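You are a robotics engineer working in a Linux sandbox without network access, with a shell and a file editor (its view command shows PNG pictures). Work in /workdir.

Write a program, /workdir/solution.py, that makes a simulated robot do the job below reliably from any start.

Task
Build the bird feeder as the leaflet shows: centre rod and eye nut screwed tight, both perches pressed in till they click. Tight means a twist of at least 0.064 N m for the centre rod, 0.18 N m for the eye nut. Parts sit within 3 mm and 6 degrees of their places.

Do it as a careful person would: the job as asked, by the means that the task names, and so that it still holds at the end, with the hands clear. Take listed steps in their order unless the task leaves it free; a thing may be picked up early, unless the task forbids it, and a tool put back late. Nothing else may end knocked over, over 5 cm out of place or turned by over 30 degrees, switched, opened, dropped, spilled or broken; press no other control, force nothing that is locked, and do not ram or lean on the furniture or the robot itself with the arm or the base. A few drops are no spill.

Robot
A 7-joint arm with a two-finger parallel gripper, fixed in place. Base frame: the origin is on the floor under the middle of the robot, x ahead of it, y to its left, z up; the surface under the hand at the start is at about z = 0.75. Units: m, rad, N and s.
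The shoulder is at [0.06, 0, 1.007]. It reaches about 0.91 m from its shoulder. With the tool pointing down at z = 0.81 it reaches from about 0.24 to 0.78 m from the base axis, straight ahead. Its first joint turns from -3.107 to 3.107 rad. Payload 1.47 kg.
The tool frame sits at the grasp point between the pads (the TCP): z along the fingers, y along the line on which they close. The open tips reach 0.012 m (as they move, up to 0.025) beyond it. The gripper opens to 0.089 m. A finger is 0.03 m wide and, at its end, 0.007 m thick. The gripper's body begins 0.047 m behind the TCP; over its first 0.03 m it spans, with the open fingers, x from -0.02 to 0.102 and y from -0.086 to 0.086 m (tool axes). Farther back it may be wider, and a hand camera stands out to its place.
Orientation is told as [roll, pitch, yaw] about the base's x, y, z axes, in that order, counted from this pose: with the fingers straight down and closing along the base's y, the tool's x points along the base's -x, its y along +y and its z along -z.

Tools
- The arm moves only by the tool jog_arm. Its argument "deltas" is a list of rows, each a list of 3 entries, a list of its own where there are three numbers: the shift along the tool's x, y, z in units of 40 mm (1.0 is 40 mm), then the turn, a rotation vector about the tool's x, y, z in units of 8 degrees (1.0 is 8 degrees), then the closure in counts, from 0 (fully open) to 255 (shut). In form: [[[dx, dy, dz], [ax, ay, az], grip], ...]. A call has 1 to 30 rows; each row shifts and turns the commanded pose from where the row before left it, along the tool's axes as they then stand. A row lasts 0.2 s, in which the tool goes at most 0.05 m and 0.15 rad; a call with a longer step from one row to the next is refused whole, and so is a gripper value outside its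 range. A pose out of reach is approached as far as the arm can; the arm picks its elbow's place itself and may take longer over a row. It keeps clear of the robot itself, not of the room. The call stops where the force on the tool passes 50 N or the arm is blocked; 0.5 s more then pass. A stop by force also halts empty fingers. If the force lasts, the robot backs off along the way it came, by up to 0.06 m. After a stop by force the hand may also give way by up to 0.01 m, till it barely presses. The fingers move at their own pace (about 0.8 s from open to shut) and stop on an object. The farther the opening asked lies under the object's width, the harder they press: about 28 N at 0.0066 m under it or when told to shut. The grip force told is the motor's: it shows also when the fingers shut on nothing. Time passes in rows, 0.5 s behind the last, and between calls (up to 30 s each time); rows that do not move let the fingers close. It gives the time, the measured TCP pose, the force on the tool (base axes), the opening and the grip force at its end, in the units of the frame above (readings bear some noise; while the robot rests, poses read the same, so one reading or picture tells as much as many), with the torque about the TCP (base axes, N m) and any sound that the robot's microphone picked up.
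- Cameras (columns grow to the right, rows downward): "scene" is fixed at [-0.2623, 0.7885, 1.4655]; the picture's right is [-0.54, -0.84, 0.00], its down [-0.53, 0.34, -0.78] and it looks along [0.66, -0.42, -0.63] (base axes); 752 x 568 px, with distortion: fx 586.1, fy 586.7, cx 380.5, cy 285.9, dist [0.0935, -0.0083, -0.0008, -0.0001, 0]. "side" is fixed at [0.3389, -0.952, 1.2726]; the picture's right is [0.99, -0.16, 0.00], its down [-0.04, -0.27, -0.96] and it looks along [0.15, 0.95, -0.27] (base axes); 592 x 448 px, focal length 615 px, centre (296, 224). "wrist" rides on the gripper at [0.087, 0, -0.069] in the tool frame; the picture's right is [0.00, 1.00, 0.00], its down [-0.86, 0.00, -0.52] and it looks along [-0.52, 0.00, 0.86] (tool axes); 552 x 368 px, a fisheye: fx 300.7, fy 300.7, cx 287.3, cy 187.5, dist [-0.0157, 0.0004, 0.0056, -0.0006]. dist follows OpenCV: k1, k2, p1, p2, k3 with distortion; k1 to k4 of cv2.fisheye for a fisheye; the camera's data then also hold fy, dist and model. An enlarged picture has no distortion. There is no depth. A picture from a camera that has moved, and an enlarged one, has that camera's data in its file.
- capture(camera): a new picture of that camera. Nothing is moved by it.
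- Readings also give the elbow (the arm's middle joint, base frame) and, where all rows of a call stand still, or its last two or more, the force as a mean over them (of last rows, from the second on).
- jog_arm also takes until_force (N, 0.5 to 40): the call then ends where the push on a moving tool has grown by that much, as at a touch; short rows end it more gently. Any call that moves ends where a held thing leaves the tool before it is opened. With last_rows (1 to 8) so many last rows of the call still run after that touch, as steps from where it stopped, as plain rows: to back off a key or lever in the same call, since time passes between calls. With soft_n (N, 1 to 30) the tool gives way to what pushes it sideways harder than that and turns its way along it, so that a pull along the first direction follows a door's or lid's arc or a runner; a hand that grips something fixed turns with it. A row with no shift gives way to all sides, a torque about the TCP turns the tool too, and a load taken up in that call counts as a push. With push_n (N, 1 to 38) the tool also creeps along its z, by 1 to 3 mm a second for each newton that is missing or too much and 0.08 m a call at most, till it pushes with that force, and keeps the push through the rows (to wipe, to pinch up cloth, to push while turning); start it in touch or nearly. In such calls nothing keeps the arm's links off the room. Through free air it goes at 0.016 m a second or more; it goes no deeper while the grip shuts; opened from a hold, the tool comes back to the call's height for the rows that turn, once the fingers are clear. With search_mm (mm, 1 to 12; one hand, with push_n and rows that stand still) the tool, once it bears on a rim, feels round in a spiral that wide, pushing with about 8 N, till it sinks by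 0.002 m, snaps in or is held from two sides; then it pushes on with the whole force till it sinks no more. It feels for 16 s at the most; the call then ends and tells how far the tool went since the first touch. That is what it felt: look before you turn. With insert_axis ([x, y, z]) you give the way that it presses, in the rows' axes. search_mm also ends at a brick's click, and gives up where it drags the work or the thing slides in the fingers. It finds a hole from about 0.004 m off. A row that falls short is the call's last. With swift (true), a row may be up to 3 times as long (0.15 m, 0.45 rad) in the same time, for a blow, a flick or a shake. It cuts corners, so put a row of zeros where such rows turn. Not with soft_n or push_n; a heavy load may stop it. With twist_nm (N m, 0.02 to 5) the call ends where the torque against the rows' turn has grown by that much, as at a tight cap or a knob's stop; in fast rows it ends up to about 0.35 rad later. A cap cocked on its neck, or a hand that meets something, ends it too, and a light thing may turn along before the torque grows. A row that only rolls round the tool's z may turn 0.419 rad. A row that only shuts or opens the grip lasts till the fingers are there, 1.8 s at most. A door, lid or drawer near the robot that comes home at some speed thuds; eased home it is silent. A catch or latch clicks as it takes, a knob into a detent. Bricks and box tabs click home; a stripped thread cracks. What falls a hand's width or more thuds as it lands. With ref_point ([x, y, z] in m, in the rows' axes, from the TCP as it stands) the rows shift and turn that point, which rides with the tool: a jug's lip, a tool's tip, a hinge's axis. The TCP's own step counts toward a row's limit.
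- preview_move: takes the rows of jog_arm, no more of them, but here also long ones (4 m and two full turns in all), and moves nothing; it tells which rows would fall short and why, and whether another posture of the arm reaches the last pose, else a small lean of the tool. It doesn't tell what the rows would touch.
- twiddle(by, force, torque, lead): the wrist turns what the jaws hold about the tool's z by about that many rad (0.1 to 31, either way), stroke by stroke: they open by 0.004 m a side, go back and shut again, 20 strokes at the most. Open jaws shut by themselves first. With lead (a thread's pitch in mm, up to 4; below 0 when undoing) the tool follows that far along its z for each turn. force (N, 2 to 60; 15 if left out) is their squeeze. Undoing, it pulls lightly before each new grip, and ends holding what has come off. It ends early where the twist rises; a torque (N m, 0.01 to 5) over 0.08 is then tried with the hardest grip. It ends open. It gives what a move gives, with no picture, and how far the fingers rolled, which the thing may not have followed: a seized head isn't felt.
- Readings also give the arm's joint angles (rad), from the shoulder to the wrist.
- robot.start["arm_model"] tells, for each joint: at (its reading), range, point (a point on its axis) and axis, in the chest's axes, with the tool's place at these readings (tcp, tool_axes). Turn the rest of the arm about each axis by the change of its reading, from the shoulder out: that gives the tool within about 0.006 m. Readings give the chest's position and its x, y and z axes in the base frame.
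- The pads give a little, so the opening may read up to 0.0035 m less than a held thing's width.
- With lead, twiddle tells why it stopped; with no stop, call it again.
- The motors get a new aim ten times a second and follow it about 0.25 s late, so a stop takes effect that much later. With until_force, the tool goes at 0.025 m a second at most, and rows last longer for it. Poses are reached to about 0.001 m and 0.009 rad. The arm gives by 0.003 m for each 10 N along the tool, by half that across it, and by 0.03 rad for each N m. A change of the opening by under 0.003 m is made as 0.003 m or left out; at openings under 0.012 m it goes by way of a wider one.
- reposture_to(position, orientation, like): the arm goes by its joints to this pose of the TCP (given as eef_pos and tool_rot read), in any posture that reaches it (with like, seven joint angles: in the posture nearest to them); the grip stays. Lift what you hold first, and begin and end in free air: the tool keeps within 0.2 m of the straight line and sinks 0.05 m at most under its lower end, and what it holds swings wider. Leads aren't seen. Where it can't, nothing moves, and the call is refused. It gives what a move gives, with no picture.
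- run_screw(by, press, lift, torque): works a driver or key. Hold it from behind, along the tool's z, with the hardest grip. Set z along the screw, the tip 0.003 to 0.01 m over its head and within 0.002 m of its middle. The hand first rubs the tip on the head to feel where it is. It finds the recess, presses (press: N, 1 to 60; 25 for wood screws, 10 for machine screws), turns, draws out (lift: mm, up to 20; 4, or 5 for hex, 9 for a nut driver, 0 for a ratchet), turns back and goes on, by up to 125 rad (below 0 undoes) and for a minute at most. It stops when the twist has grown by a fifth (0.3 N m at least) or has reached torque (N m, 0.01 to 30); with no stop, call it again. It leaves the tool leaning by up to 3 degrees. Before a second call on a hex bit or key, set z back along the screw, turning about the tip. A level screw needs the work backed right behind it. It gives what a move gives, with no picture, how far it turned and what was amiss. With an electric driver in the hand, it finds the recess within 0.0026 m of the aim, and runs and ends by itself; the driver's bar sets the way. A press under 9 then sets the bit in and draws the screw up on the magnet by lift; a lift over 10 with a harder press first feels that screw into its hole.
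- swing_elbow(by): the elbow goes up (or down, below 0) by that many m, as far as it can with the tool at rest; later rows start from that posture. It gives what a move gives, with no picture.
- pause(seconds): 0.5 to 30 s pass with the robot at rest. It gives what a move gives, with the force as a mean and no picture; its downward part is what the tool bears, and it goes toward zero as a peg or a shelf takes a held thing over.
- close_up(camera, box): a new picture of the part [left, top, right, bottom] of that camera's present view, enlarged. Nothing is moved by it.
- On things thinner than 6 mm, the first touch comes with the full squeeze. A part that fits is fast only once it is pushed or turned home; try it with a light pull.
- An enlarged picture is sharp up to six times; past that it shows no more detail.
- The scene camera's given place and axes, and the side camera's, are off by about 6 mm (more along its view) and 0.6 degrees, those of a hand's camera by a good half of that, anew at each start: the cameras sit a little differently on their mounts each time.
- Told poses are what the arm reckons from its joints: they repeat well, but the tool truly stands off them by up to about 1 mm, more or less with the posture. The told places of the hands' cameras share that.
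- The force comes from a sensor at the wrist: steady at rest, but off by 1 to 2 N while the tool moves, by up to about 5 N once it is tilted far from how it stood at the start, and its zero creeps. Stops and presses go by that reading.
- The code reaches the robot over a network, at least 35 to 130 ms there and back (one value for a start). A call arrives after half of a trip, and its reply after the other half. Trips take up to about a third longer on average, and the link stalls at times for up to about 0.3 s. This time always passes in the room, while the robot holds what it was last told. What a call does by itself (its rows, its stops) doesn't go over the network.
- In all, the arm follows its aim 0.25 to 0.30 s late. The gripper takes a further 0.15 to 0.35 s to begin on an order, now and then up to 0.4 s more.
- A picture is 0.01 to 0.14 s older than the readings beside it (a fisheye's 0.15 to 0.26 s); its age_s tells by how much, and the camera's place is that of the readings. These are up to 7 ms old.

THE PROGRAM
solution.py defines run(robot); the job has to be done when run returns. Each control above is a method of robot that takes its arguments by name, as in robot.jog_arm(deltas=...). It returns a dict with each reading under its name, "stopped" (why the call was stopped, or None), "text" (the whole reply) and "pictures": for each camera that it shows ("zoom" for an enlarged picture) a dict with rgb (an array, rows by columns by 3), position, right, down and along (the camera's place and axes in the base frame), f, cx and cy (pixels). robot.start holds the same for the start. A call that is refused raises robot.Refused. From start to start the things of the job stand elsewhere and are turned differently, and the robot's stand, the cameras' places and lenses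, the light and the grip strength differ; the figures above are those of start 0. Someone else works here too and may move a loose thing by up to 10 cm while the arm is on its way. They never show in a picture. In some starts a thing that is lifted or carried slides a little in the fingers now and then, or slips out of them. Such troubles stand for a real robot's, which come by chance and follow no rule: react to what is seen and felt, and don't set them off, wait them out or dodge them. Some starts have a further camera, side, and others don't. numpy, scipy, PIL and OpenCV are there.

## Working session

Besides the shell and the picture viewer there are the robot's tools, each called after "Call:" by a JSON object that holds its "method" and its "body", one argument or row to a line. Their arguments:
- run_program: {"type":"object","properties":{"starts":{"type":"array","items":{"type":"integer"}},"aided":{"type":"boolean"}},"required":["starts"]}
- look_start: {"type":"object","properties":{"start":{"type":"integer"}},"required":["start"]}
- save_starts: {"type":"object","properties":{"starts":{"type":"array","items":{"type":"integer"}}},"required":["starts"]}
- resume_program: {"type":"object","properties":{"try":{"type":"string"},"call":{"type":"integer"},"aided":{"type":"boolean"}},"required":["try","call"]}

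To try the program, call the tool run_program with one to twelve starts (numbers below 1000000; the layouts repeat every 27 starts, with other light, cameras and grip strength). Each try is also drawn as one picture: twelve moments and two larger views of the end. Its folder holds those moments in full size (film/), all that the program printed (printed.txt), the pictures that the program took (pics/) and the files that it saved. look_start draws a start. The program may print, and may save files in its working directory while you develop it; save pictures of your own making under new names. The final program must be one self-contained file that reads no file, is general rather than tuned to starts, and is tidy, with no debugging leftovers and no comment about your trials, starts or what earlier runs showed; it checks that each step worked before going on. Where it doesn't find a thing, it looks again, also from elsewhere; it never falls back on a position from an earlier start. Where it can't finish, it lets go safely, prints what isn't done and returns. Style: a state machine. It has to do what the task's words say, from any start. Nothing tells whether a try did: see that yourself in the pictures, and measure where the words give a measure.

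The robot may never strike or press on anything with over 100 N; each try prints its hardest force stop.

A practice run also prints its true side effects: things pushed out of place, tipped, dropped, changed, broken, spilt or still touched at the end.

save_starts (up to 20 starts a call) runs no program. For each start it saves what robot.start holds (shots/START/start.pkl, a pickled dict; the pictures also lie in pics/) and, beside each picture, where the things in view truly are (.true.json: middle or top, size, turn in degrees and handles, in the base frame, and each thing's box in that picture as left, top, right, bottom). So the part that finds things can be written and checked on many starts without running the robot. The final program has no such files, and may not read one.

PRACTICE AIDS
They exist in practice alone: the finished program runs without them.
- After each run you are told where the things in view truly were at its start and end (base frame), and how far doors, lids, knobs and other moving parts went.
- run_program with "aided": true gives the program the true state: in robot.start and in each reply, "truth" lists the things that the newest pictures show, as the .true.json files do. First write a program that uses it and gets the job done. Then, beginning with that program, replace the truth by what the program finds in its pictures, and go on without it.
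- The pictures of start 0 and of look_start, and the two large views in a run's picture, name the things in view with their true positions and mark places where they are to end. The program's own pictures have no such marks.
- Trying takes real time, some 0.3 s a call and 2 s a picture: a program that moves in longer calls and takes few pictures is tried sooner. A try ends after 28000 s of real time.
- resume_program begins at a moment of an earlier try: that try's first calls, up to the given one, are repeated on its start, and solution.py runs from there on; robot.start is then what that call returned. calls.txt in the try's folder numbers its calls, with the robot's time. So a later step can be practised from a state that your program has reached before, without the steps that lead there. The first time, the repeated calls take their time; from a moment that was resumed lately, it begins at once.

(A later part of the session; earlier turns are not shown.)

```bash
cd /workdir/dev; cat src/i_build.py
```

```text
# ----------------------------------------------------------------------------------------------
# The job, as a state machine: each state does one step, checks it and returns the next state
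# ----------------------------------------------------------------------------------------------
class Builder:
    PATIENCE = 30
    TROUBLES = (Setback, ValueError, IndexError)

    def __init__(self, robot):
        self.arm, self.bench = Arm(robot), Bench()
        self.pilot, self.planner = Pilot(self.arm, self.bench), Planner(self.arm, self.bench)
        self.eyes = Eyes(robot, self.arm, self.bench, self.pilot)
        self.views = [View(picture) for picture in robot.start["pictures"].values()]
        self.part = self.plan = self.target = self.wall = self.trouble = None
        self.tries = self.misses = self.measures = self.pushes = self.strokes = 0
        self.slack = 0.0

    def work(self, state):
        while state:
            on_state(self, state)
            try:
                state = state()
            except self.TROUBLES as trouble:
                trace("SETBACK", trouble if isinstance(trouble, Setback) else traceback.format_exc()[-900:])
                self.tell(trouble)
                self.trouble = trouble
                self.tries += 1
                state = self.recover if self.tries < self.PATIENCE else self.give_up

    def tell(self, news):
        print(f"{(self.part.name if self.part else 'feeder floor').capitalize()}: {news}.")

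    # ---- getting to know the bench ----

    def find_board(self):
        """Finds the feeder floor in the pictures at hand, else in new ones from all over the table."""
        bench = self.bench
        bench.board = None
        board = find_floor(self.views, bench.level)
        for bearing in rad([0, 45, -45, 90, -90]):
            spot = (450 * np.cos(bearing), 450 * np.sin(bearing), bench.level)
            if board is None and self.eyes.go_to_see(spot, 450, bearing + np.pi, 0):
                board = find_floor([self.eyes.wide()], bench.level)
        if board is None:
            self.views = self.eyes.from_the_room()
            raise Setback("the feeder floor is not to be seen")
        bench.board = board if board[:3, 1] @ board[:3, 3] > 0 else board @ HALF_TURN
        return self.calibrate

    def calibrate(self):
        """Looks at the floor from all round, to learn how the hand camera sits."""
        board, self.views = self.bench.board, []
        ahead, way_round = heading(board[:3, 3]), 1 if self.arm.joints[6] < 0 else -1
        for azimuth, slant in rad([(40, 31), (110, 10), (180, 25), (250, 42), (320, 15)]):
            if self.eyes.go_to_see(apply(board, FLOOR_TOP * Z), 330, ahead - way_round * azimuth, slant):
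                self.views.append(self.eyes.close(apply(board, FLOOR.corners), 20))
        self.eyes.calibrate(self.views, height_known=False)
        return self.touch_floor

    def touch_floor(self):
        """Feels the height of the floor with the tips of the shut fingers."""
        arm, bench = self.arm, self.bench
        tools = [bench.board @ shift(x, -50, FLOOR_TOP + tip_depth(0)) @ yaw @ DOWN
                 for x in (92, -92) for yaw in turns_about(Z, 4)]
        tools = [tool for tool in tools if self.pilot.can_stand(raised(tool, 20), 6)]
        if not tools:
            raise Setback("the floor is out of reach")
        tool = min(tools, key=lambda tool: apart(arm.aim, tool)[1])
        self.pilot.open_to(0)
        self.pilot.travel(raised(tool, 20))
        arm.trim()
        touched = arm.follow([raised(tool, -18)], step=1.3, until_force=2)
        bench.board = raised(bench.board, (arm.pose - tool)[2, 3])
        arm.rise(30)
        miss = self.eyes.calibrate(self.views, height_known=True)
        trace("calibrated", miss, bench.board[:3, 3], deg6(difference(UPRIGHT, self.eyes.correction)))
        if not touched or miss > 0.28:
            raise Setback("the floor is not where it was seen")
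        self.pilot.open_to(WIDE_OPEN)
        return self.survey

    def overview(self):
        """Pictures of the whole board from above."""
        board, views = self.bench.board, []
        for x in (-330, -110, 110, 330):
            if self.eyes.go_to_see(apply(board, (x, 0, 0)), 380, heading(-board[:3, 1]), 0):
                views.append(self.eyes.close(apply(board, rectangle(x, 10, 0, 480, 480)), 0))
        return views

    def find(self, part, views, near=None):
        """Notes where the pictures, or closer looks at what they hint at, show a part. Says whether they do."""
        tried = []
        for find in Hunt(part, views, self.bench).finds(near):
            centre = apply(find.pose, part.shape.centre)
            trace("find", part.name, centre, find.merit, find.fullness, find.share)
            if len(tried) < 3 and all(np.linalg.norm(centre - other) > 25 for other in tried):
                tried.append(centre)
                pose = find.pose if find.fullness > 0.4 and find.share > 0.6 else self.look_closely(part, find.pose)
                if pose is not None:
                    self.bench.note(part, pose)
                    return True
        return False

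    def look_closely(self, part, pose):
        """The pose in which close looks show a part that lies about here, or None."""
        centre = apply(pose, part.shape.centre)
        self.views = self.eyes.look_round(centre, part.shape, 2 if part.rack is None else 3)
        if not self.views:
            return None
        finds = Hunt(part, self.views, self.bench).finds(centre, [pose])
        trace("close", [(round(float(f.merit)), round(float(f.fullness), 2), round(float(f.share), 2)) for f in finds[:3]])
        best = finds[0]
        sure = best.seated or best.fullness > 0.2 and best.share > 0.45 or best.fullness > 0.8 and best.share > 0.3
        return best.pose if sure else None

    def survey(self):
        """Sees which way round the board lies, and where the leaflet and the loose parts are."""
        bench, views = self.bench, self.overview()
        racks = [fit(FITTINGS, bench.board @ way, views, (2, 2, 0.5, 0.1, 0.1, 0.5)) for way in (UPRIGHT, HALF_TURN)]
        trace("racks", [round(float(r.share), 2) for r in racks])
        if abs(racks[1].share - racks[0].share) < 0.05:
            raise Setback("the racks are not to be made out")
        if racks[1].share > racks[0].share:
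            bench.board = bench.board @ HALF_TURN
        self.eyes.calibrate_room()
        bench.leaflet = find_leaflet(views + self.eyes.from_the_room()[:1], bench.board, bench.things())
        trace("leaflet", None if bench.leaflet is None else bench.leaflet[:3, 3])
        for part in sorted(bench.parts, key=lambda part: -np.ptp(part.shape.bounds, axis=0).prod()):
            if part.pose is None:
                self.find(part, views)
        return self.choose

    # ---- fetching a part ----

    def choose(self):
        """Goes on to the next step of the leaflet."""
        part = next((part for part in self.bench.parts if not part.fitted), None)
        if part is None:
            return self.inspect
        self.part, self.plan, self.tries, self.misses, self.strokes = part, None, 0, 0, 0
        return self.search if part.pose is None else self.locate

    def search(self):
        """Looks for the part round where it was last, then over the whole bench."""
        part, bench, eyes = self.part, self.bench, self.eyes
        self.pilot.open_to(WIDE_OPEN)
        if part.pose is not None:
            point = apply(bench.board, apply(part.pose, part.shape.centre) * (1, 1, 0))
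            views = [eyes.close(ball(point, 170), 0) for azimuth, slant in rad([(180, 0), (125, 35), (235, 35)])
                     if eyes.go_to_see(point, 370, heading(point) + azimuth + 0.3 * CHANCE.normal(), slant)]
            if self.find(part, views, point):
                return self.locate
        if self.find(part, self.overview()) or self.find(part, eyes.from_the_room()):
            return self.locate
        self.tries += 4
        raise Lost("it is not to be seen")

    def fit_in_seat(self, part, pose, spread, others):
        """How the newest pictures show a part near a pose in its seat, where a pane may have sunk at one end."""
        poses = [pose] + [pose @ about(53.5 * end * X, -rad(6) * end * Y) for end in SIDES if part.kind is PANE]
        fits = [fit(part.shape, pose, self.views, spread, others, shift(part.shape.centre)) for pose in poses]
        return max(fits, key=lambda seen: seen.share + 0.1 * (seen is fits[0]))

    def look_in_seat(self, part):
        """A part's pose, if a close look shows it about where it is thought to be in its rack or place; else None."""
        pose, others = self.bench.pose(part), self.bench.things(part, BOARD)
        self.views = self.eyes.look_round(apply(pose, part.shape.centre), part.shape)
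        seen = fit(part.shape, pose, self.views, (2.5, 2.5, 0.3, 0.05, 0.05, 1), others, shift(part.shape.centre))
        loose = self.fit_in_seat(part, pose, (3, 3, 4, part.sway, 3, 3), others)
        trace("seen at", seen.share, loose.share, deg6(difference(seen.pose, loose.pose)))
        if part.near(part.pose, part.place) or loose.share > seen.share + 0.12:
            seen = loose
        return seen.pose if seen.share > 0.45 else None

    def locate(self):
        """Takes a close look at where the part is thought to be. A grip after which it has toppled counts as failed."""
        part, bench = self.part, self.bench
        pose = bench.pose(part)
        seated = part.seated(part.pose)
        seen = self.look_in_seat(part) if seated else self.look_closely(part, pose)
        if seen is None:
            raise Lost("it is not where it was")
        show(self.views, part.shape, seen, bench.things(part))
        trace("moved", deg6(difference(pose, seen)), true_at(self, seen))
        bench.note(part, seen)
        distance, angle = part.kind.error(seen, pose)
        if self.plan and np.sin(angle) > 0.35:
            part.fumbled.append(self.plan.grip.pose)
        if distance > 12 + part.shape.radius / 4:
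            raise Setback("it has moved")
        if part.kind is CUP or part.kind is GABLE and not seated:
            bench.note(part, self.right_way_round(seen))
        if part.sits() and part.fast:
            part.fitted = True
            return self.choose
        return self.press if part.kind is PERCH and part.engaged() else self.take

    def right_way_round(self, pose):
        """The pose of a cup or a gable wall with its hollows on the right side, after more looks if need be."""
        kind, others = self.part.kind, self.bench.things(self.part)
        right = read_mark(kind.mark, pose, self.views, others)
        for side in SIDES:
            if right is None:
                azimuth = heading(side * pose[:3, :3] @ kind.mark.facing)
                views = self.eyes.look_at(apply(pose, kind.shape.centre), kind.shape, azimuth, rad(52), 30)
                right = read_mark(kind.mark, pose, self.views + views, others)
        return pose if right is None else right

    def adopt(self, plan):
        self.plan, self.target = plan, inverse(self.bench.board) @ plan.put.pose

    def take(self):
        """Has a last look from just above the part, and grips it."""
        part, bench, arm = self.part, self.bench, self.arm
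        self.tries += 1
        if self.tries >= self.PATIENCE:
            raise Setback("it does not come to its place")
        plan = self.planner.plan(part)
        if plan is None:
            return self.shove
        trace("plan", plan.cost, plan.final, plan.grip.spare, plan.grip.width, np.array(plan.grip.point), plan.grip.pose[:3, 2], np.degrees(apart(plan.grip.skew, UPRIGHT)[1]), plan.take.pose[2, :3], plan.put.pose[2, :3])
        self.adopt(plan)
        self.measures = self.pushes = 0
        pose, grip, others = plan.take.pose, plan.grip.skew @ plan.grip.pose, bench.things(part)
        self.pilot.open_to(plan.take.opening)
        self.pilot.travel(backed(pose @ grip, Planner.HOVER))
        arm.trim()
        view = self.eyes.close(apply(pose, part.shape.corners), 14)
        level = inverse(pose) @ shift(apply(pose, part.shape.centre))
        seen = fit(part.shape, pose, [view], (2, 2, 0.3, 0.2, 0.2, 2), others, level)
        show([view], part.shape, seen.pose, others)
        trace("hover", seen.share, deg6(difference(pose @ level, seen.pose @ level)))
        if seen.share < 0.35:
            raise Setback("it has moved")
        tool = fit(part.shape, pose, [view, *self.views], (1, 1, 0.3, 0.1, 0.1, 1), others, level, False).pose @ grip
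        scraping = plan.grip.spare and bench.room(hand_shape(round(plan.grip.width)), tool, others, 2) < 1.6
        part.fumbled.append(plan.grip.pose)
        stopped = arm.follow([backed(tool, Planner.HOVER - 8), backed(tool, -1.2 * scraping)], step=5, until_force=5)
        if stopped and apart(arm.pose, tool)[0] > 2.5:
            raise Setback("the fingers met something")
        arm.set_gap(0)
        trace("gap", arm.gap, arm.force, deg6(difference(tool, arm.pose)), stopped)
        if not self.grips_it():
            raise (Lost if arm.gap < 1 else Setback)("the fingers did not get it")
        part.fast = False
        self.pilot.held = inverse(plan.grip.pose @ motion(difference(tool, arm.pose) * (1, 0, 1, 0, 1, 0)))
        if part.twist and part.engaged():
            return self.screw
        self.pilot.load, arm.snapped = part, False
        return self.lift

    def shove(self):
        """Pushes a part that offers no grip to a freer place, with the shut fingers."""
        part, arm = self.part, self.arm
        if part.seated(part.pose):
            raise Setback("the fingers can't get at it")
        tool, way = self.planner.shove(part)
        part.visited.append(apply(self.bench.pose(part), part.shape.centre))
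        trace("NOTE shove", way @ self.bench.board[:3, :3], tool[:3, 2], apply(inverse(self.bench.board) @ tool, tip_depth(0) * Z))
        self.pilot.open_to(0)
        self.pilot.travel(raised(tool, 30))
        arm.trim()
        if arm.follow([raised(tool, 6), raised(tool, -1.5)], step=2, until_force=2):
            if (arm.pose - tool)[2, 3] > 2.5:
                raise Setback("the fingers met something")
            arm.move(raised(arm.aim, 0.6))
        arm.follow([shift(way) @ arm.aim], step=4, until_force=6)
        trace("shoved", arm.force, arm.reply["stopped"])
        back = shift(-6 * unit(way)) @ arm.aim
        self.bench.note(part, shift((back - tool)[:3, 3] * (1, 1, 0)) @ self.bench.pose(part))
        arm.move(back)
        arm.rise(30)
        self.pilot.open_to(WIDE_OPEN)
        return self.locate

    def lift(self):
        """Lifts the part a little, and sets it down again for a new grip if it has slid or swung far."""
        part, arm = self.part, self.arm
        start = arm.aim
        arm.rise(25, backed)
        if not self.holding():
            raise Lost("it slipped out of the fingers")
< truncated lines 282-436 >
...           CUP: np.outer((17, 8, 3.2), across)}[part.kind]
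        inside = np.multiply(inside, (1, 1.35, 0.7)[self.misses % 3])
        hand = apply(inverse(self.bench.board), self.tool_for(target)[:3, 3])
        sides = np.where(np.abs(target[:2, 3]) > 1, np.sign(target[:2, 3]), np.copysign(1, hand[:2])) * np.sign(half)
        corner = target[:3, 3] + np.append(sides * half, part.rim)
        lean = np.cross(Z, np.append(sides * rad(tilt), 0))

        def pose(inward, depth, share):
            return shift(-np.append(sides * inward, depth)) @ about(corner, share * lean) @ raised(target, part.rim)

        self.guide([pose(inside, -6, 1)], 6, step=8)
        for stage, force in (((inside, 2, 1), 6), ((-1.3, 2.8, 1), 10), ((-1, 3.8, 0), 10)):
            self.guide([pose(*stage)], force)
            self.state("stage")
        self.guide([raised(target, 2), raised(target, -0.5)], 6)
        self.state("down")
        if part.rim - 4 < self.height() < part.rim + 2 and part.kind is not TROUGH:
            self.arm.feel_for_hole(3)
            self.state("felt")
        if 1.5 < self.height() < part.rim - 2.5:
            self.arm.follow([raised(self.arm.aim, -self.height() - 2)], step=4, until_force=12)
            self.state("down")
        if self.height() > part.rim - 4:
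            raise Setback("it does not go in")
        return self.release

    def slide_in(self):
        """Hooks one end of a pane into its groove, then the other, each from the low side of the gable's slope."""
        target = self.target
        side = np.sign(target[1, 3])
        end = np.copysign(1, apply(inverse(self.bench.board), self.tool_for(target)[:3, 3])[0])
        higher = (0, 1, -1)[self.misses % 3]

        def pose(along, first, second):
            first, second = (np.array([x * 53.5, side * out, GROOVE_LIP - target[2, 3] + up + higher])
                             for x, (out, up) in ((end, first), (-end, second)))
            tilt = turn(np.cross(end * X, unit(first - second)))
            foot = target[:3, 3]
            return shift(foot + first + end * along * X) @ tilt @ shift(-foot - end * 53.5 * X) @ target

        for stage in ((-1.5, (3, 5), (3, 13)), (-1.5, (3, 0.6), (3, 8.6)), (-1.5, (-1.4, 0.6), (-1, 8.6)),
                      (-1.5, (-0.8, -3), (-0.8, 5)), (1.4, (0, -3), (3, 5)), (1.4, (0, -3.5), (3, 0.6)),
                      (1.4, (0, -3.5), (-1.5, 0.6)), (1.2, (0, -5), (-1.1, -4)), (0, (0, -9), (0, -9))):
            if not self.guide([pose(*stage)], 4):
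                self.state(str(stage))
                raise Setback("it does not go in")
        self.guide([raised(target, -1)], 5)
        self.state("down")
        if self.height() > 9:
            raise Setback("it does not go in")
        return self.release

    def lower(self):
        """Lowers a part straight, and feels for the way where it meets a rim."""
        part, arm = self.part, self.arm
        for twist in rad([0, 0.5, -1, 1.5, -2]):
            arm.follow([raised(arm.aim, -self.height() - 1.5)], step=4, until_force=5)
            self.state("down")
            if self.height() < 3:
                return self.centre_grip if part.twist else self.release
            if self.height() > part.rim + 3:
                break
            arm.follow([about(apply(arm.aim @ self.pilot.held, (0, 0, 0)), twist * Z) @ arm.aim])
            arm.feel_for_hole(3)
            self.state("felt")
        raise Setback("it does not go in")

    def centre_grip(self):
        """Takes a new grip on a part that stands on its thread, if it has slid off the axis of the hand."""
        arm = self.arm
        tool = arm.aim @ self.pilot.held @ self.plan.grip.pose
        self.bench.note(self.part, arm.pose @ self.pilot.held)
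        self.pilot.load = None
        if np.dot(apart(arm.aim, tool), (1, 40)) > 2:
            arm.set_gap(self.plan.take.opening)
            arm.move(tool, step=3)
            arm.set_gap(0)
            self.pilot.held = inverse(self.plan.grip.pose)
        return self.screw

    def twist_on(self, angle, **options):
        """Turns the held part on its thread. Says whether the twist stopped it."""
        arm = self.arm
        stopped = arm.follow([arm.aim @ shift(0, 0, share * angle / (2 * np.pi)) @ turn(Z * share * angle)
                              for share in (0.5, 1)], swing=0.2, **options)
        self.bench.note(self.part, arm.pose @ self.pilot.held)
        return stopped

    def grip_anew(self):
        """Lets go, takes the wrist half a turn back, and grips again at the height that the thread has reached."""
        arm = self.arm
        arm.set_gap(20 if self.part.kind is ROD else 44)
        self.slack = arm.twist
        back = raised(arm.aim, max(-self.height() - self.part.release - 1, 0))
        arm.move(*[back @ turn(-Z * np.pi * share) for share in (0.5, 1)], swing=0.4)
        arm.set_gap(0)
        if not self.grips_it():
            raise Setback("the fingers did not get it")

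    def screw(self):
        """Turns the part by half turns, with a new grip after each, till it resists."""
        while self.strokes < 36:
            self.strokes += 1
            if self.arm.joints[6] > 1.0:
                self.grip_anew()
            stopped = self.twist_on(min(1.5 - self.arm.joints[6], np.pi), twist_nm=0.04 + 0.35 * self.part.twist)
            if stopped or self.strokes < 3: self.state(f"stroke {self.strokes} {self.arm.joints[6]} {self.arm.reply['moment']}")
            if stopped:
                return self.tighten
        self.strokes = 0
        raise Setback("it does not come tight")

    def tighten(self):
        """Turns on in small steps till the twist is well over what is asked."""
        part, arm = self.part, self.arm
        log = []
        for step in range(30):
            if arm.joints[6] > 2.4:
                self.grip_anew()
            self.twist_on(0.1)
            first = self.slack - arm.twist
            arm.rest(1)
            lasting = self.slack - arm.twist
            log.append((round(first * 100), round(lasting * 100)))
            if lasting > 1.25 * part.twist + 0.01 or first > 2 * part.twist + 0.01:
                trace("twist", self.slack, log)
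                self.tell(f"tight at {max(first, lasting):.2f} N m")
                part.place = shift(part.place[:3, 3]) @ turn(Z * heading(part.pose[:3, 0]))
                return self.release
            if step > 1 and first < 0.035 + 0.1 * part.twist:
                break
        trace("NOTE not tight yet", self.slack, log)
        return self.screw

    def let_go(self, opening):
        self.arm.set_gap(opening)
        self.pilot.load = None
        self.arm.rise(30, backed)

    def release(self):
        part = self.part
        part.pose, part.fast = raised(part.place, part.release * (part.kind is PERCH)), part.kind is not PERCH
        self.let_go(self.plan.put.opening)
        return self.press if part.kind is PERCH else self.check

    def press(self):
        """Presses a perch into its clips with the tips of the shut fingers, harder each time, till it clicks."""
        part, arm = self.part, self.arm
        tool = self.planner.touch(part, ON_PERCH)
        self.pilot.open_to(0)
        self.pilot.travel(raised(tool, 18))
        arm.trim()
        for force in (12, 20, 28, 35, 40):
            way = [raised(tool, 8), raised(tool, -3 - 0.6 * force)]
            if not arm.follow(way[force > 12:], step=1.5, until_force=force):
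                raise Setback("it is not in its clips")
            height = (arm.pose - tool)[2, 3]
            trace("press", force, height, deg6(difference(tool, arm.pose)), arm.force, arm.snapped)
            if height < 1.6 and (arm.snapped or force == 40):
                self.tell("it has clicked" if arm.snapped else "it is pressed home")
                arm.snapped, part.fast, part.pose = False, True, part.place
                arm.rise(30)
                self.pilot.open_to(WIDE_OPEN)
                return self.check
        raise Setback("it does not click")

    def check(self):
        """Looks, from more sides if need be, whether the part sits in its place."""
        part, bench, self.views = self.part, self.bench, []
        centre = apply(bench.board @ part.place, part.shape.centre)
        inward = heading(bench.board[:3, :3] @ -part.place[:3, 3]) if part.place[:2, 3].any() else heading(centre)
        for veer, slant in rad([(-40, 45), (40, 45), (0, 10), (100, 35)]):
            views = self.eyes.look_at(centre, part.shape, inward + veer, slant, 30)
            if views and not self.views:
                self.see_floor([self.eyes.close(apply(bench.board, FLOOR.corners), 5)], bench.things(FLOOR, BOARD))
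                views += self.eyes.from_the_room(apply(bench.board @ part.place, part.shape.corners))
            self.views += views
            others = [*bench.things(part, FLOOR), (FLOOR, raised(bench.board, -1))]
            seen = self.fit_in_seat(part, bench.board @ part.place, (1, 1, 5, part.sway, 3, 1), others)
            bench.note(part, seen.pose)
            trace("check", len(self.views), seen.share, seen.length, deg6(difference(part.place @ shift(part.shape.centre), part.pose @ shift(part.shape.centre))), true_at(self, bench.board @ part.place))
            if seen.share > 0.55 and seen.length > 30 and part.sits():
                show(self.views, part.shape, seen.pose, others)
                if part.kind is CUP:
                    bench.note(part, self.right_way_round(seen.pose))
                part.fitted = part.sits()
                break
        if not part.fitted:
            raise Setback("it does not sit in its place")
        part.pose = part.place
        return self.check_walls if part.kind is PANE else self.choose

    def lean(self, wall):
        """How far the newest pictures show the eaves of a gable wall to stand out."""
        pose = self.bench.pose(wall)
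        seen = fit(wall.shape, pose, self.views, (0.5, 0.5, 0.5, 0.5, 4, 0.5), self.bench.things(wall))
        return -apply(inverse(pose) @ seen.pose, 85 * Z)[0] * (seen.share > 0.45)

    def check_walls(self):
        """A wall that leans out a little is pushed back; where it leans further, a pane has to be put in anew."""
        part, bench = self.part, self.bench
        leans = {wall: self.lean(wall) for wall in bench.parts if wall.kind is GABLE}
        trace("walls", [round(float(lean), 1) for lean in leans.values()])
        self.wall = max(leans, key=leans.get)
        if leans[self.wall] < 1.8 or leans[self.wall] < 3 and self.pushes:
            return self.choose
        part.fitted = False
        if leans[self.wall] < 3.9 and self.pushes < 2:
            return self.right_wall
        for other in bench.parts:
            if other.kind is PANE and other.fitted and not other.doubted:
                seen = self.look_in_seat(other)
                if seen is None or PANE.error(seen, bench.pose(other))[1] > rad(2.5):
                    part.fitted, other.fitted, other.fast, other.doubted = True, False, False, True
                    return self.choose
        part.fast = False
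        raise Setback("the walls lean apart")

    def right_wall(self):
        """Pushes a wall that a pane has tipped outwards upright again, with the side of the shut fingers."""
        arm, tool = self.arm, self.planner.touch(self.wall, BEHIND_WALL)
        inward = self.bench.pose(self.wall)[:3, 0]
        start = shift(-14 * inward) @ tool
        self.pushes += 1
        self.pilot.open_to(0)
        self.pilot.travel(raised(start, 35))
        arm.trim()
        if arm.follow([start], step=4, until_force=3):
            raise Setback("the fingers met something")
        arm.follow([shift(0.6 * self.pushes * inward) @ tool], step=1.5, until_force=2 + 2 * self.pushes)
        trace("NOTE righted", deg6(difference(tool, arm.pose)), arm.force, arm.reply["stopped"])
        arm.move(start, step=5)
        arm.rise(35)
        return self.check

    # ---- trouble, and the end ----

    def recover(self):
        """Gets the hand clear after a setback, and picks the step to go on with."""
        arm, pilot, part = self.arm, self.pilot, self.part
        if self.holding():
            self.misses += 1
            arm.rise(np.clip(part.rim + 15 - self.height(), 5, 160))
            if self.misses % 3 == 0 and not part.near(part.pose, part.rack):
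                self.turn_back()
                return self.carry
            return self.measure
        if pilot.load is not None:
            self.bench.note(part, self.bench.laid_flat(part.kind, arm.pose @ pilot.held))
            self.trouble = Lost(self.trouble)
        self.let_go(max(arm.gap, self.plan.take.opening if self.plan else WIDE_OPEN))
        if part is None:
            return self.find_board
        return self.search if part.pose is None or isinstance(self.trouble, Lost) else self.locate

    def turn_back(self):
        """Changes the plan, so that the part goes back to where it was taken from."""
        self.adopt(self.plan._replace(put=self.plan.take, settled=self.plan.take.pose, final=False))

    def give_up(self):
        """Puts back what is in the fingers, and lets go."""
        trace("GIVE UP")
        if self.holding():
            with contextlib.suppress(*self.TROUBLES):
                self.arm.rise(40)
                self.turn_back()
                self.carry()
            with contextlib.suppress(*self.TROUBLES):
                self.arm.follow([raised(self.arm.aim, -self.height() - 8)], step=3, until_force=3)
        with contextlib.suppress(*self.TROUBLES):
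            self.let_go(max(self.arm.gap, self.plan.take.opening if self.plan else WIDE_OPEN))
        self.tell("given up")
        return self.report

    def inspect(self):
        """Has a last look at the feeder from above, and goes back to a part that has left its place."""
        bench, views = self.bench, []
        for azimuth in rad([60, 120]):
            if self.eyes.go_to_see(apply(bench.board, 50 * Z), 380, heading(bench.board[:3, 0]) + azimuth, rad(25)):
                views.append(self.eyes.close(apply(bench.board, ball(50 * Z, 150)), 0))
        self.see_floor(views, bench.things(FLOOR, BOARD))
        for part in bench.parts:
            seen = fit(part.shape, bench.pose(part), views, (1, 1, 1, 1, 1, 1), bench.things(part, FLOOR))
            trace("inspect", part.name, seen.share, seen.length)
            if seen.length > 40 and seen.share < 0.3 and not part.doubted:
                part.fitted, part.doubted = False, True
        return self.report if all(part.fitted for part in bench.parts) else self.choose

    def report(self):
        missing = [part.name for part in self.bench.parts if not part.fitted]
        print(f"Not done: {', '.join(missing)}." if missing else "The bird feeder is built.")


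def run(robot):
    builder = Builder(robot)
    builder.work(builder.find_board)
```

```bash
cd /workdir/dev; sed -n 275,440p src/i_build.py
```

```text
    def lift(self):
        """Lifts the part a little, and sets it down again for a new grip if it has slid or swung far."""
        part, arm = self.part, self.arm
        start = arm.aim
        arm.rise(25, backed)
        if not self.holding():
            raise Lost("it slipped out of the fingers")
        slide = self.slide_seen()
        if np.linalg.norm(slide * (1, 1, 1, 0, 30, 0)) > 10 and len(part.fumbled) < 6:
            trace("NOTE put back")
            arm.follow([start], step=2.5, until_force=3)
            self.let_go(self.plan.take.opening)
            return self.locate
        part.fumbled.pop()
        return self.carry

    def grips_it(self):
        width = self.plan.grip.width
        return max(width - 3.5, 0.8) < self.arm.gap < width + 3

    def holding(self):
        return self.pilot.load is not None and self.grips_it()

    def tool_for(self, pose):
        """The tool's pose with the held part at this pose on the board."""
        return self.bench.board @ pose @ inverse(self.pilot.held)

    def tool_at(self, height):
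        """The tool's pose with the held part so high over its target."""
        return self.tool_for(raised(self.target, height))

    def height(self):
        """How high the held part is over its target."""
        centre = self.part.shape.centre
        return (apply(self.arm.pose @ self.pilot.held, centre) - apply(self.bench.board @ self.target, centre))[2]

    def carry(self):
        """Brings the part over its place, or over the spot where it is to be set down for another grip."""
        goal = self.tool_at(self.part.rim + 15 if self.plan.final else 22)
        self.pilot.travel(self.arm.over(goal, 20))
        if not self.holding():
            raise Lost("it slipped out of the fingers")
        if self.arm.follow([goal], step=5, until_force=5):
            raise Setback("it meets something on its way down")
        return self.line_up

    def poke(self, aside):
        """Lowers the held part, so far beside its target, till it touches. Returns how high it has stayed."""
        target = self.target @ shift(aside * Y)
        self.arm.rise(15 - self.height())
        free = self.guide([raised(target, 15), raised(target, -8)], 2.5, step=1.5)
        self.state(f"poke {aside:.1f}")
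        if free and self.height() > 6:
            raise Setback("the arm does not get it down")
        return self.height()

    def feel_for_slot(self):
        """Pokes to both sides in turn, and ends where the part goes in deep or plainly deeper than elsewhere."""
        heights = {}
        for aside in sorted(np.linspace(-4.2, 4.2, 13), key=abs):
            heights[aside] = self.poke(aside)
            best = min(heights, key=heights.get)
            if heights[best] < max(3.5, max(heights.values()) - 4.5):
                if best == aside or self.poke(best) < heights[best] + 2:
                    return
                del heights[best]
        raise Setback("it does not find the slot")

    def set_down(self):
        """Sets the part down for another grip."""
        if apart(self.plan.settled, self.plan.put.pose)[1] > 0.01:
            self.feel_for_slot()
        else:
            self.poke(0)
        self.bench.note(self.part, self.plan.settled)
        self.part.visited.append(apply(self.plan.settled, self.part.shape.centre))
        self.let_go(self.plan.put.opening)
        return self.locate

    def see_floor(self, views, others):
        """Notes where the floor has got to between its fences."""
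        for spread in ((1.5, 1.5, 0.2, 0.05, 0.05, 0.5), (8, 8, 5, 2, 2, 2)):
            floor = fit(FLOOR, self.bench.board, views, spread, others)
            trace("floor", floor.share, floor.length, deg6(difference(self.bench.board, floor.pose)))
            if floor.share > 0.72 and floor.length > 50:
                return self.bench.follow_floor(floor.pose)

    def slide_seen(self):
        """How all cameras see the part to have slid along the pads and turned on them, as a motion at the pads."""
        part, held, tool = self.part, self.pilot.held, self.arm.pose
        corners = apply(tool @ held, part.shape.corners)
        corners = np.concatenate([corners, corners - 15 * Z])
        self.views = [view.reduced(2.5 * np.linalg.norm(corners.mean(0) - view.eye))
                      for view in [self.eyes.close(corners, 16), *self.eyes.from_the_room(corners)]]
        down, others = unit(tool[2, :3] * (-1, 0, -1)), self.bench.things(part, BOARD)
        pads = inverse(held) @ PADS
        still = fit(part.shape, tool @ held, self.views, (1, 0.6, 1, 0.3, 0.7, 0.3), others, pads)
        moves = [shift(sunk * down) for sunk in (0, 11, 22)]
        if self.plan.grip.spare:
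            point = apply(held, self.plan.grip.point)
            axis = Y * np.sign(np.cross(apply(held, part.shape.centre) - point, down)[1])
            moves += [about(point, axis * swing) for swing in rad([15, 30, 45, 65, 85])]
        slid = [fit(part.shape, tool @ move @ held, self.views, (7, 0.6, 7, 0.3, 8, 0.3), others, pads)
                for move in moves]
        gains = [(support(seen) - support(still)) / (still.length + 1) for seen in slid]
        far = max(gains) > 0.03
        seen = slid[np.argmax(gains)] if far else still
        slide = difference(tool @ PADS, seen.pose @ pads) * (far, 0, far, 0, 1, 0)
        trace("in hand", still.share, seen.share, still.length, np.array(gains), deg6(slide), true_at(self, tool @ held))
        if far: show(self.views, part.shape, seen.pose, others)
        return slide * (seen.share > 0.45)

    def allow_for(self, slide):
        """Takes over so much of a slide as is more than the cameras' doubt."""
        slide = slide * np.repeat([np.linalg.norm(slide[:3]) > 2.5, abs(slide[4]) > rad(1.2)], 3)
        self.pilot.held = PADS @ motion(slide) @ inverse(PADS) @ self.pilot.held

    def line_up(self):
        """Looks at the floor, and whether the part has slid in the fingers."""
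        part, bench, arm = self.part, self.bench, self.arm
        arm.trim()
        if np.linalg.norm(self.target[:2, 3]) < 100:
            self.see_floor([self.eyes.close(apply(bench.board, FLOOR.corners), 5)],
                           [*bench.things(part, FLOOR, BOARD), (part.shape, arm.pose @ self.pilot.held)])
        slide = self.slide_seen()
        if self.measures < 2 and np.linalg.norm(slide * (1, 1, 1, 0, 100, 0)) > 2.5:
            return self.measure
        if not self.plan.final:
            return self.set_down
        if part.kind in (GABLE, TROUGH, CUP):
            return self.tilt_in
        return self.slide_in if part.kind is PANE else self.lower

    def measure(self):
        """Sees how the part lies in the fingers now; before it is put in, it is held up to the fixed cameras."""
        self.measures += 1
        if self.plan.final:
            self.eyes.show_to_room()
        self.allow_for(self.slide_seen())
        slid = np.dot(apart(self.pilot.held, inverse(self.plan.grip.pose)), (1, 60)) > 8
        if slid or self.misses and not self.plan.final:
            self.adopt(self.planner.mended(self.part, self.plan, self.pilot.held))
            trace("NOTE mended", self.plan.final, self.target[:3, 3])
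        return self.carry

    # ---- putting it in ----

    def state(self, tag):
        trace(tag, self.height(), deg6(difference(self.bench.board @ shift(self.target[:3, 3]), self.arm.pose @ self.pilot.held @ inverse(self.target) @ shift(self.target[:3, 3]))),
              self.arm.force, self.arm.gap, (self.arm.reply["stopped"] or "")[:20])

    def guide(self, poses, force, step=4.0):
        """Takes the held part through poses on the board. Says whether it met less than this force."""
        return not self.arm.follow([self.tool_for(pose) for pose in poses], step, 0.04, until_force=force)

    def tilt_in(self):
        """Sets one corner into its slot, slides it against the walls, and rights the part on the way down."""
        part, target = self.part, self.target
        across = (1, 0) if self.misses % 2 == 0 else (0.8, 0.6)
        half, tilt, inside = {GABLE: ((6, 30), (8, 3.5), (2.6, 3.5)),
                              TROUGH: ((62, 3), (2, 12), (3.5, 2.2)),
                              CUP: np.outer((17, 8, 3.2), across)}[part.kind]
        inside = np.multiply(inside, (1, 1.35, 0.7)[self.misses % 3])
        hand = apply(inverse(self.bench.board), self.tool_for(target)[:3, 3])
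        sides = np.where(np.abs(target[:2, 3]) > 1, np.sign(target[:2, 3]), np.copysign(1, hand[:2])) * np.sign(half)
        corner = target[:3, 3] + np.append(sides * half, part.rim)
```

```bash
cd /workdir/dev; cat src/f_world.py src/h_plan.py
```

```text
# ----------------------------------------------------------------------------------------------
# The bench, and ways across it
# ----------------------------------------------------------------------------------------------
class Relief:
    """A map of how high things stand, which errs on the low side near their edges."""

    CELL, REACH = 3, np.array([600, 360])

    def __init__(self, board, things):
        self.board = board
        cells = np.stack(np.meshgrid(*[np.arange(-reach, reach, self.CELL) for reach in self.REACH], TABLE_TOP), -1)
        shares = first_hit(things, apply(board, 1e5 * Z), apply(board, cells.reshape(-1, 3))).reshape(cells.shape[:2])
        self.map = cv2.erode(board[2, 3] + TABLE_TOP + (1 - shares) * 1e5, np.ones((3, 3), np.uint8))

    def heights(self, points):
        local = apply(inverse(self.board), points)[..., :2]
        cells = (np.clip(local + self.REACH, 0, 2 * self.REACH - self.CELL) / self.CELL + 0.5).astype(int)
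        return self.map[cells[..., 1], cells[..., 0]]


class Bench:
    """What is known of the things before the robot."""

    HEIGHT = 762.0

    def __init__(self):
        self.board = self.leaflet = None
        self.drift = np.eye(4)
        self.parts = kit()

    def pose(self, part):
        return self.board @ part.pose

    def note(self, part, pose):
        part.pose = inverse(self.board) @ pose

    def follow_floor(self, pose):
        """Moves the board's frame along with the floor, which has some play, while all that is not on it stays."""
        back = inverse(pose) @ self.board
        self.board = pose
        self.drift, self.leaflet = back @ self.drift, None if self.leaflet is None else back @ self.leaflet
        for part in self.parts:
            part.rack = None if part.rack is None else back @ part.rack
            if part.pose is not None and not part.near(part.pose, part.place):
                part.pose = back @ part.pose

    def things(self, *skipped):
        """Shapes with their poses in the base frame."""
        if self.board is None:
            return []
        things = [(shape, self.board if shape is FLOOR else self.board @ self.drift)
                  for shape in (BOARD, FLOOR, FITTINGS) if shape not in skipped]
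        things += [(part.shape, self.pose(part)) for part in self.parts
                   if part.pose is not None and part not in skipped]
        return things + ([] if self.leaflet is None else [(LEAFLET, self.board @ self.leaflet)])

    @property
    def level(self):
        return self.HEIGHT if self.board is None else self.board[2, 3]

    def holds(self, points):
        """Whether points lie on the board or so near it that a part may be there."""
        local = apply(inverse(self.board), points)
        return (np.abs(local[..., 0]) < 560) & (np.abs(local[..., 1] - 45) < 295)

    def coloured(self, colour):
        """The shapes that have a colour."""
        shapes = [part.shape for part in self.parts if part.kind.colour == colour]
        return shapes + {"wood": [FLOOR], "grey": [FITTINGS], "blue": [FITTINGS]}.get(colour, [])

    def ground(self, point):
        """The height of the surface under a point."""
        x, y, _ = apply(inverse(self.board), point)
        top = FLOOR_TOP if abs(x) < 120 and abs(y) < 95 else 0 if abs(x) < 410 and abs(y + 5) < 165 else TABLE_TOP
        return self.level + top

    def laid_flat(self, kind, pose):
        """A part's pose on the surface under it, in the resting pose that is nearest."""
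        up = max(((pose @ twin)[:3, :3] @ rest[2, :3] for twin in kind.twins for rest in kind.rests), key=Z.dot)
        centre = apply(pose, kind.shape.centre)
        pose = about(centre, unit(np.cross(up, Z)) * angle_between(up, Z)) @ pose
        return raised(pose, self.ground(centre) - apply(pose, kind.shape.corners)[:, 2].min())

    def room(self, shape, pose, things, limit, table=True):
        """How far a shape stays from the things and the table, counted up to the limit."""
        if table:
            limit = min(limit, apply(pose, shape.corners)[:, 2].min() - self.level - TABLE_TOP)
        back = inverse(pose)
        for other, place in things:
            if limit <= 0:
                break
            limit = shape.room(other, back @ place, limit)
        return limit


class Pilot:
    """Takes the hand, and what it holds, across the bench."""

    CLEARANCES = (65.0, 100.0, 175.0, 235.0)

    def __init__(self, arm, bench):
        self.arm, self.bench = arm, bench
        self.load, self.held = None, None

    def bodies(self):
        """The shapes that ride with the tool, with their poses in its frame."""
        bodies = [(hand_shape(round(self.arm.gap)), np.eye(4))]
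        return bodies + ([] if self.load is None else [(self.load.shape, self.held)])

    def room(self, tool, limit=15.0):
        things = self.bench.things(self.load)
        for shape, pose in self.bodies():
            limit = self.bench.room(shape, tool @ pose, things, limit)
        return limit

    def is_free(self, way):
        """Whether a way keeps its distance from all things, but for straight above its ends."""
        poses = steps(way, 12.0, 0.12)
        gone = np.cumsum([0] + [np.linalg.norm((b - a)[:2, 3]) + 100 * apart(a, b)[1]
                                for a, b in itertools.pairwise(poses)])
        first, last = (min(self.room(pose), 4) - 1.5 for pose in (poses[0], poses[-1]))
        needs = np.minimum(12.0, np.minimum(first + 0.2 * gone, last + 0.2 * (gone[-1] - gone)))
        return all(self.room(pose, need + 0.1) >= need for pose, need in zip(poses, needs) if need > 0)

    def overhead(self, pose, clearance):
        """A pose above this one with all that the arm carries so high over the board, if the arm reaches it."""
        lowest = min(apply(pose @ place, shape.corners)[:, 2].min() for shape, place in self.bodies())
        return self.arm.over(pose, self.bench.level + clearance - lowest)

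    def ways(self, start, goal):
        if np.linalg.norm((goal - start)[:2, 3]) < 50 and apart(start, goal)[1] < 0.5:
            yield [goal]
        across = self.arm.route(start, goal)
        for clearance in self.CLEARANCES[self.load is None:]:
            yield [self.overhead(pose, clearance) for pose in [start, *across]] + [goal]
        middle = shift(np.append(400 * unit((start + goal)[:2, 3]), self.bench.level + 300))
        for turned in (start, goal):
            middle[:3, :3] = turned[:3, :3]
            if self.arm.kinematics.solve(middle) is not None:
                across = self.arm.route(start, middle) + self.arm.route(middle, goal)
                yield [self.overhead(pose, self.CLEARANCES[2]) for pose in [start, *across]] + [goal]

    def can_stand(self, tool, room):
        return self.arm.kinematics.solve(tool) is not None and self.room(tool, room) >= room

    def open_to(self, gap):
        """Sets the opening of the empty fingers, higher up if they have no room for it here."""
        arm, things, height = self.arm, self.bench.things(), 0
        hands = [hand_shape(round(opening)) for opening in np.linspace(arm.gap, gap, 4)[1:]]
        while height < 120 and any(self.bench.room(hand, raised(arm.aim, height), things, 3) < 3 for hand in hands):
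            height += 20
        if height:
            arm.rise(height)
        arm.set_gap(gap)

    def travel(self, goal):
        start = self.arm.aim
        for way in self.ways(start, goal):
            if self.is_free([start, *way]):
                if len(way) > 1 and self.room(way[-2], 20) >= 20:
                    self.arm.move(*way[:-1])
                    self.arm.untwist()
                    way = way[-1:]
                return self.arm.move(*way)
        raise Setback("there is no free way")


# ----------------------------------------------------------------------------------------------
# Choosing grips
# ----------------------------------------------------------------------------------------------
Stance = collections.namedtuple("Stance", "cost pose opening")
Plan = collections.namedtuple("Plan", "cost grip take put settled final")


class Planner:
    """Chooses how to take a part and how to set it down, within reach and clear of all things."""

    STEEPEST = rad(68)
    HOVER = 48

    def __init__(self, arm, bench):
        self.arm, self.bench = arm, bench

    def leaning(self, tools):
        """What the hand's lean costs in these poses."""
        lean = np.arccos(np.clip(-tools[..., 2, 2], -1, 1))
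        return np.where(lean < self.STEEPEST, (lean / rad(35)) ** 2 + 1.5 * np.maximum(-tools[..., 2, 0], 0), np.inf)

    def strain(self, tool, rise):
        """The cost of a pose for the arm: without bounds where it is out of reach."""
        low = self.arm.kinematics.solve(tool)
        high = None if low is None else self.arm.kinematics.solve(backed(tool, rise))
        if high is None or abs(high[6] - low[6]) > 1:
            return np.inf
        beyond = np.maximum([0.95 - high[3], abs(low[4]) - 0.8, 0.3 - low[5], abs(low[6]) - 2.5], 0)
        return beyond @ (2, 0.3, 2.5, 1)

    def stance(self, part, grip, pose, margins, rise, bound=np.inf):
        """The best of the equal poses of a part for this grip, with the opening for it, or None.

        The open fingers keep one of the margins from the part, and the hand can draw back so far.
        """
        things, best = self.bench.things(part), None
        poses = pose @ np.array(part.kind.twins)
        costs = self.leaning(poses @ grip.pose)
        for cost, twin in zip(np.sort(costs), poses[np.argsort(costs)]):
            if cost >= bound - 0.02:
                break
            tool = twin @ grip.pose
            for margin in margins:
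                opening = min(round(grip.width + 2 * margin), int(WIDE_OPEN))
                room = self.bench.room(hand_shape(round(grip.width)), tool, things, 8.0)
                for height in range(0, int(rise) + 1, 12):
                    if room >= 0.4:
                        room = self.bench.room(hand_shape(opening), backed(tool, height),
                                               things + [(part.shape, twin)] * (grip.spare and height > 0), room)
                total = cost + 1.5 / room - 1.5 / 8 + 4 / margin - 4 / margins[0] if room >= 0.4 else np.inf
                if total < bound:
                    total += self.strain(tool, rise)
                if total < bound:
                    best, bound = Stance(total, twin, opening), total
                if room > 4:
                    break
        return best

    def take(self, part, grip, pose, bound=np.inf):
        return self.stance(part, grip._replace(pose=grip.skew @ grip.pose), pose, (8, 5, 3), self.HOVER, bound)

    @staticmethod
    def price(part, grip):
        """The cost of a grip, with more for each like it that has failed."""
        return grip.cost + 3 * sum(np.dot(apart(grip.pose, pose), (1, 40)) < 12 for pose in part.fumbled)

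    @staticmethod
    def finishes(part, grip):
        """Whether a grip is fit for putting the part in."""
        return not grip.spare and not (part.twist and grip.pose[2, 2] > -0.999)

    def direct(self, part, pose):
        """The best plan that takes a part from this pose to its place in one grip, or None."""
        best = None
        goal = self.bench.board @ raised(part.place, part.release)
        for grip in sorted(part.kind.plain_grips, key=lambda grip: grip.cost):
            price = self.price(part, grip)
            bound = (np.inf if best is None else best.cost) - price
            take = self.finishes(part, grip) and self.take(part, grip, pose, bound)
            put = take and self.stance(part, grip, goal, (2,), part.rim + 20, bound - take.cost)
            if put:
                best = Plan(price + take.cost + put.cost, grip, take, put, goal, True)
        return best

    def touch(self, part, touches):
        """The tool's pose for the best of some touches, with the shut fingers, on a part that is in its place."""
        choices = [(grip.cost + stance.cost, stance.pose @ grip.pose) for grip in touches
                   if (stance := self.stance(part, grip, self.bench.board @ part.place, (0.5,), 36))]
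        if not choices:
            raise Setback("it is out of reach")
        return min(choices, key=lambda choice: choice[0])[1]

    def handiness(self, point, room):
        """How good a place with so much room round it is for working there, and for a part to fall on."""
        brink = max(TABLE_EDGE + 220 - apply(inverse(self.bench.board), point)[1], 0)
        return room - abs(np.linalg.norm(point[:2]) - 470) / 5 - brink / 2.5

    def spots(self, part):
        """Free places on the board, well apart, within easy reach and not tried again and again, the best first."""
        things = self.bench.things(part, BOARD)
        rated = []
        for x, y in itertools.product(range(-360, 361, 20), range(-125, 116, 20)):
            point = apply(self.bench.board, (x, y, 0))
            probes = point + np.outer((5, 60, 120), Z)
            room = min(shape.distance(apply(inverse(pose), probes), 90.0) for shape, pose in things)
            if room > 30:
                visits = sum(np.linalg.norm((point - other)[:2]) < 70 for other in part.visited)
                rated.append((self.handiness(point, room) - 40 * max(visits - 1, 0), point))
        spots = []
        for _, point in sorted(rated, key=lambda item: -item[0]):
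            if len(spots) < 5 and all(np.linalg.norm(point - other) > 80 for other in spots):
                spots.append(point)
        return spots

    def stops(self, part, awry=False):
        """Where a part can wait for another grip: for each way of resting, a list of stops for each spot.

        A part that lies awry may also be let go just as it lies, on the board or a little above it.
        """
        kind, bench, spots = part.kind, self.bench, self.spots(part)

        def free(stops, *ground):
            things = bench.things(part, *ground)
            return [stop for stop in stops if bench.room(kind.shape, stop.settled, things, 3) >= 3]

        def at(spot, rest):
            poses = [shift(spot - apply(pose, kind.shape.centre) * (1, 1, 0)) @ pose
                     for pose in kind.headings(rest, 12)]
            return free([Stop(pose, bench.laid_flat(kind, pose)) for pose in poses], BOARD)

        lowest = apply(part.pose, kind.shape.corners)[:, 2].min()
        rests = kind.steady_rests + [raised(part.pose, height - lowest) for height in (0, 8) if awry]
        ways = [[at(spot, rest) for spot in spots] for rest in rests]
        ways += [[free([Stop(*bench.board @ np.array(nook))], BOARD, FLOOR, FITTINGS)] for nook in kind.nooks]
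        return [[stops for stops in way if stops] for way in ways if any(way)]

    def ease(self, kind, pose, relief=None):
        """For each grip, a lower bound of its cost at this pose; without bounds where the hand would dig in."""
        tools = (pose @ np.array(kind.twins))[:, None] @ np.array([grip.pose for grip in kind.grips])
        costs, widths = self.leaning(tools), np.array([round(grip.width) for grip in kind.grips])
        for width in set(widths.tolist()):
            chosen = np.isfinite(costs) & (widths == width)
            corners = np.concatenate([hand_shape(width).corners, hand_shape(width + 6).solids[0].corners,
                                      hand_shape(width + 6).solids[1].corners])
            points = corners @ tools[chosen][:, :3, :3].transpose(0, 2, 1) + tools[chosen][:, None, :3, 3]
            ground = self.bench.ground(pose[:3, 3]) if relief is None else relief.heights(points)
            costs[chosen] += np.where((points[..., 2] - ground).min(1) < 0.3, np.inf, 0)
        return costs.min(0)

    def plan(self, part):
        """The first move of the shortest series that brings a part to its place, or None.

        A part that is seen very nearly flat on the ground may also be taken as lying just so.
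        """
        pose = self.bench.pose(part)
        flat = self.bench.laid_flat(part.kind, pose)
        poses = [pose] + [flat] * int(np.abs(apply(flat - pose, part.shape.corners)).max() < 2.5)
        plans = itertools.chain((self.direct(part, pose) for pose in poses),
                                (Detour(self, part, self.stops(part, awry)).plan(poses) for awry in (False, True)))
        return next(filter(None, plans), None)

    def mended(self, part, plan, held):
        """The plan for a part that has slid in the fingers: as before if that still works, else to the easiest stop."""
        grip = plan.grip._replace(pose=inverse(held))
        put = self.stance(part, grip, plan.put.pose, (2,), 36)
        if put:
            return plan._replace(put=put, settled=plan.settled @ inverse(plan.put.pose) @ put.pose)
        bound = np.inf
        for stop in joined(joined(self.stops(part))):
            put = self.stance(part, grip, stop.put, (4, 2), 36, bound)
            if put:
                bound = put.cost
                plan = plan._replace(put=put, settled=stop.settled @ inverse(stop.put) @ put.pose, final=False)
        return plan

    def behind(self, part, direction):
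        """A pose of the shut fingers, as low as can be, from which they can push a part in a direction; or None."""
        bench, hand, thing = self.bench, hand_shape(0), (part.shape, self.bench.pose(part))
        centre, corners = apply(thing[1], part.shape.centre), apply(thing[1], part.shape.corners)
        for height, lean, side in itertools.product(np.arange(corners[:, 2].min() + 1, corners[:, 2].max(), 4),
                                                    rad([0, 20, -20]), SIDES):
            tool = frame((*centre[:2], height + 7 * abs(lean)), side * direction, pointing(heading(direction), lean))
            tools = [shift(-back * direction) @ tool @ shift(-tip_depth(0) * Z)
                     for back in np.arange(part.shape.radius + 20, 0, -3)]
            touch = next((k for k, tool in enumerate(tools) if bench.room(hand, tool, [thing], 1, False) < -0.5), 0)
            tool = tools[touch - 3]
            if touch > 2 and self.strain(tool, 30) < 3 and all(
                    bench.room(hand, raised(tool, rise), bench.things(), 0.5) >= 0.5 for rise in (0, 12, 30)):
                return tool
        return None

    def shove(self, part):
        """Where to put the shut fingers beside a part, and the shift with which they push it to a freer place."""
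        bench, shape, pose = self.bench, part.shape, self.bench.pose(part)
        centre, things = apply(pose, shape.centre), bench.things(part)
        start, rated = bench.room(shape, raised(pose, 1.5), things, 1.0), []
        for direction in ring((0, 0, 0), 1, count=24):
            tool = self.behind(part, direction)
            for way in np.outer(range(12, 121 * (tool is not None), 12), direction):
                ground, way_in = bench.ground(centre + way), way @ bench.board[:3, 1]
                inland = apply(shift(way_in * Y) @ part.pose, shape.corners)[:, 1].min() - TABLE_EDGE
                if (way_in < -1 and inland < 50
                        or bench.room(shape, shift(way + 1.5 * Z) @ pose, things, 1.0) < start - 1
                        or bench.room(hand_shape(0), shift(way + 7 * direction) @ tool, things, 0.4) < 0.4
                        or ground < min(bench.level, bench.ground(centre))):
                    break
                flat = bench.laid_flat(part.kind, shift(way) @ pose)
                under = [BOARD] * int(ground >= bench.level) + [FLOOR] * int(ground > bench.level)
                room = bench.room(shape, flat, bench.things(part, *under), 30.0, table=False)
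                rating = self.handiness(centre + way, 4 * room) - abs(np.linalg.norm(way) - 40) / 8
                visits = sum(np.linalg.norm(centre + way - other) < 30 for other in [centre, *part.visited])
                rated.append((rating - 40 * visits + 3 * CHANCE.normal(), flat, tool, way + 7 * direction))
        if not rated:
            raise Setback("the fingers can't get at it")
        rated.sort(key=lambda item: -item[0])
        relief = Relief(bench.board, things)
        return next((item for item in rated[:80] if self.offers_grip(part, item[1], relief)), rated[0])[2:]

    def offers_grip(self, part, pose, relief):
        """Whether one of the easiest grips can be had on a part in this pose."""
        costs = self.ease(part.kind, pose, relief)
        return any(self.take(part, part.kind.grips[index], pose)
                   for index in np.argsort(costs)[:min(40, np.isfinite(costs).sum())])


class Detour:
    """Finds how to bring a part to its place by way of stops, at each of which it gets a new grip.

    The outlooks have, for each way of resting and each grip, a lower bound of the cost of setting the part down so
    and finishing from there: the first in one more move, the second in two, and so on.
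    """

    MOST_STOPS = 4
    EFFORT = 12000

    def __init__(self, planner, part, ways):
        self.planner, self.part, self.ways = planner, part, ways
        self.prices = np.array([planner.price(part, grip) for grip in part.kind.grips])
        self.relief = Relief(planner.bench.board, planner.bench.things(part))
        self.settings, self.outlets, self.outlooks, self.effort = {}, {}, [], 0
        puts, takes = (np.array([planner.ease(part.kind, way[0][0][k]) for way in self.ways]) for k in (0, 1))
        onward = np.where([planner.finishes(part, grip) for grip in part.kind.grips],
                          planner.ease(part.kind, planner.bench.board @ raised(part.place, part.release)), np.inf)
        while self.ways and len(self.outlooks) < self.MOST_STOPS:
            self.outlooks.append(puts + (takes + onward + self.prices).min(1, keepdims=True))
            onward = self.outlooks[-1].min(0)

    def plan(self, poses):
        """The best first move, from one of these poses, of a series with as few stops as can be; or None."""
        for later, pose in itertools.product(range(len(self.outlooks)), poses):
            self.effort = 0
            plans = list(itertools.islice(self.moves(pose, later), 6))
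            if plans:
                return min(plans, key=lambda plan: plan.cost)
        return None

    def moves(self, pose, later):
        """The moves from a pose to a stop after which so many later stops are enough."""
        part, planner = self.part, self.planner
        costs = self.prices + self.outlooks[later].min(0)
        costs += planner.ease(part.kind, pose, self.relief)
        for index in np.argsort(costs)[:min(150, np.isfinite(costs).sum())]:
            grip = part.kind.grips[index]
            self.effort += 1
            take = self.effort < self.EFFORT and planner.take(part, grip, pose)
            if take and (index, later) not in self.settings:
                self.settings[index, later] = self.setting(index, later)
            if take and self.settings[index, later]:
                cost, put, settled = self.settings[index, later]
                yield Plan(self.prices[index] + take.cost + cost, grip, take, put, settled, False)

    def setting(self, index, later):
        """How to set the part down in a grip so that it can go on: the cost, the stance and the pose it settles in."""
        grip, costs = self.part.kind.grips[index], self.outlooks[later][:, index]
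        for way in np.argsort(costs)[:np.isfinite(costs).sum()]:
            for stops in self.ways[way]:
                self.effort += len(stops)
                puts = [(put, stop) for stop in stops
                        if (put := self.planner.stance(self.part, grip, stop.put, (4, 2), 36))]
                for put, stop in sorted(puts, key=lambda pair: pair[0].cost):
                    if self.goes_on(stop, later):
                        cost = put.cost + costs[way] - self.planner.leaning(put.pose @ grip.pose)
                        return cost, put, stop.settled @ inverse(stop.put) @ put.pose
        self.outlooks[later][:, index] = np.inf
        return None

    def goes_on(self, stop, later):
        """Whether the part can be brought from a stop to its place with so many later stops."""
        if (id(stop), later) not in self.outlets:
            self.outlets[id(stop), later] = (next(self.moves(stop.settled, later - 1), None) if later
                                             else self.planner.direct(self.part, stop.settled))
        return self.outlets[id(stop), later] is not None
```

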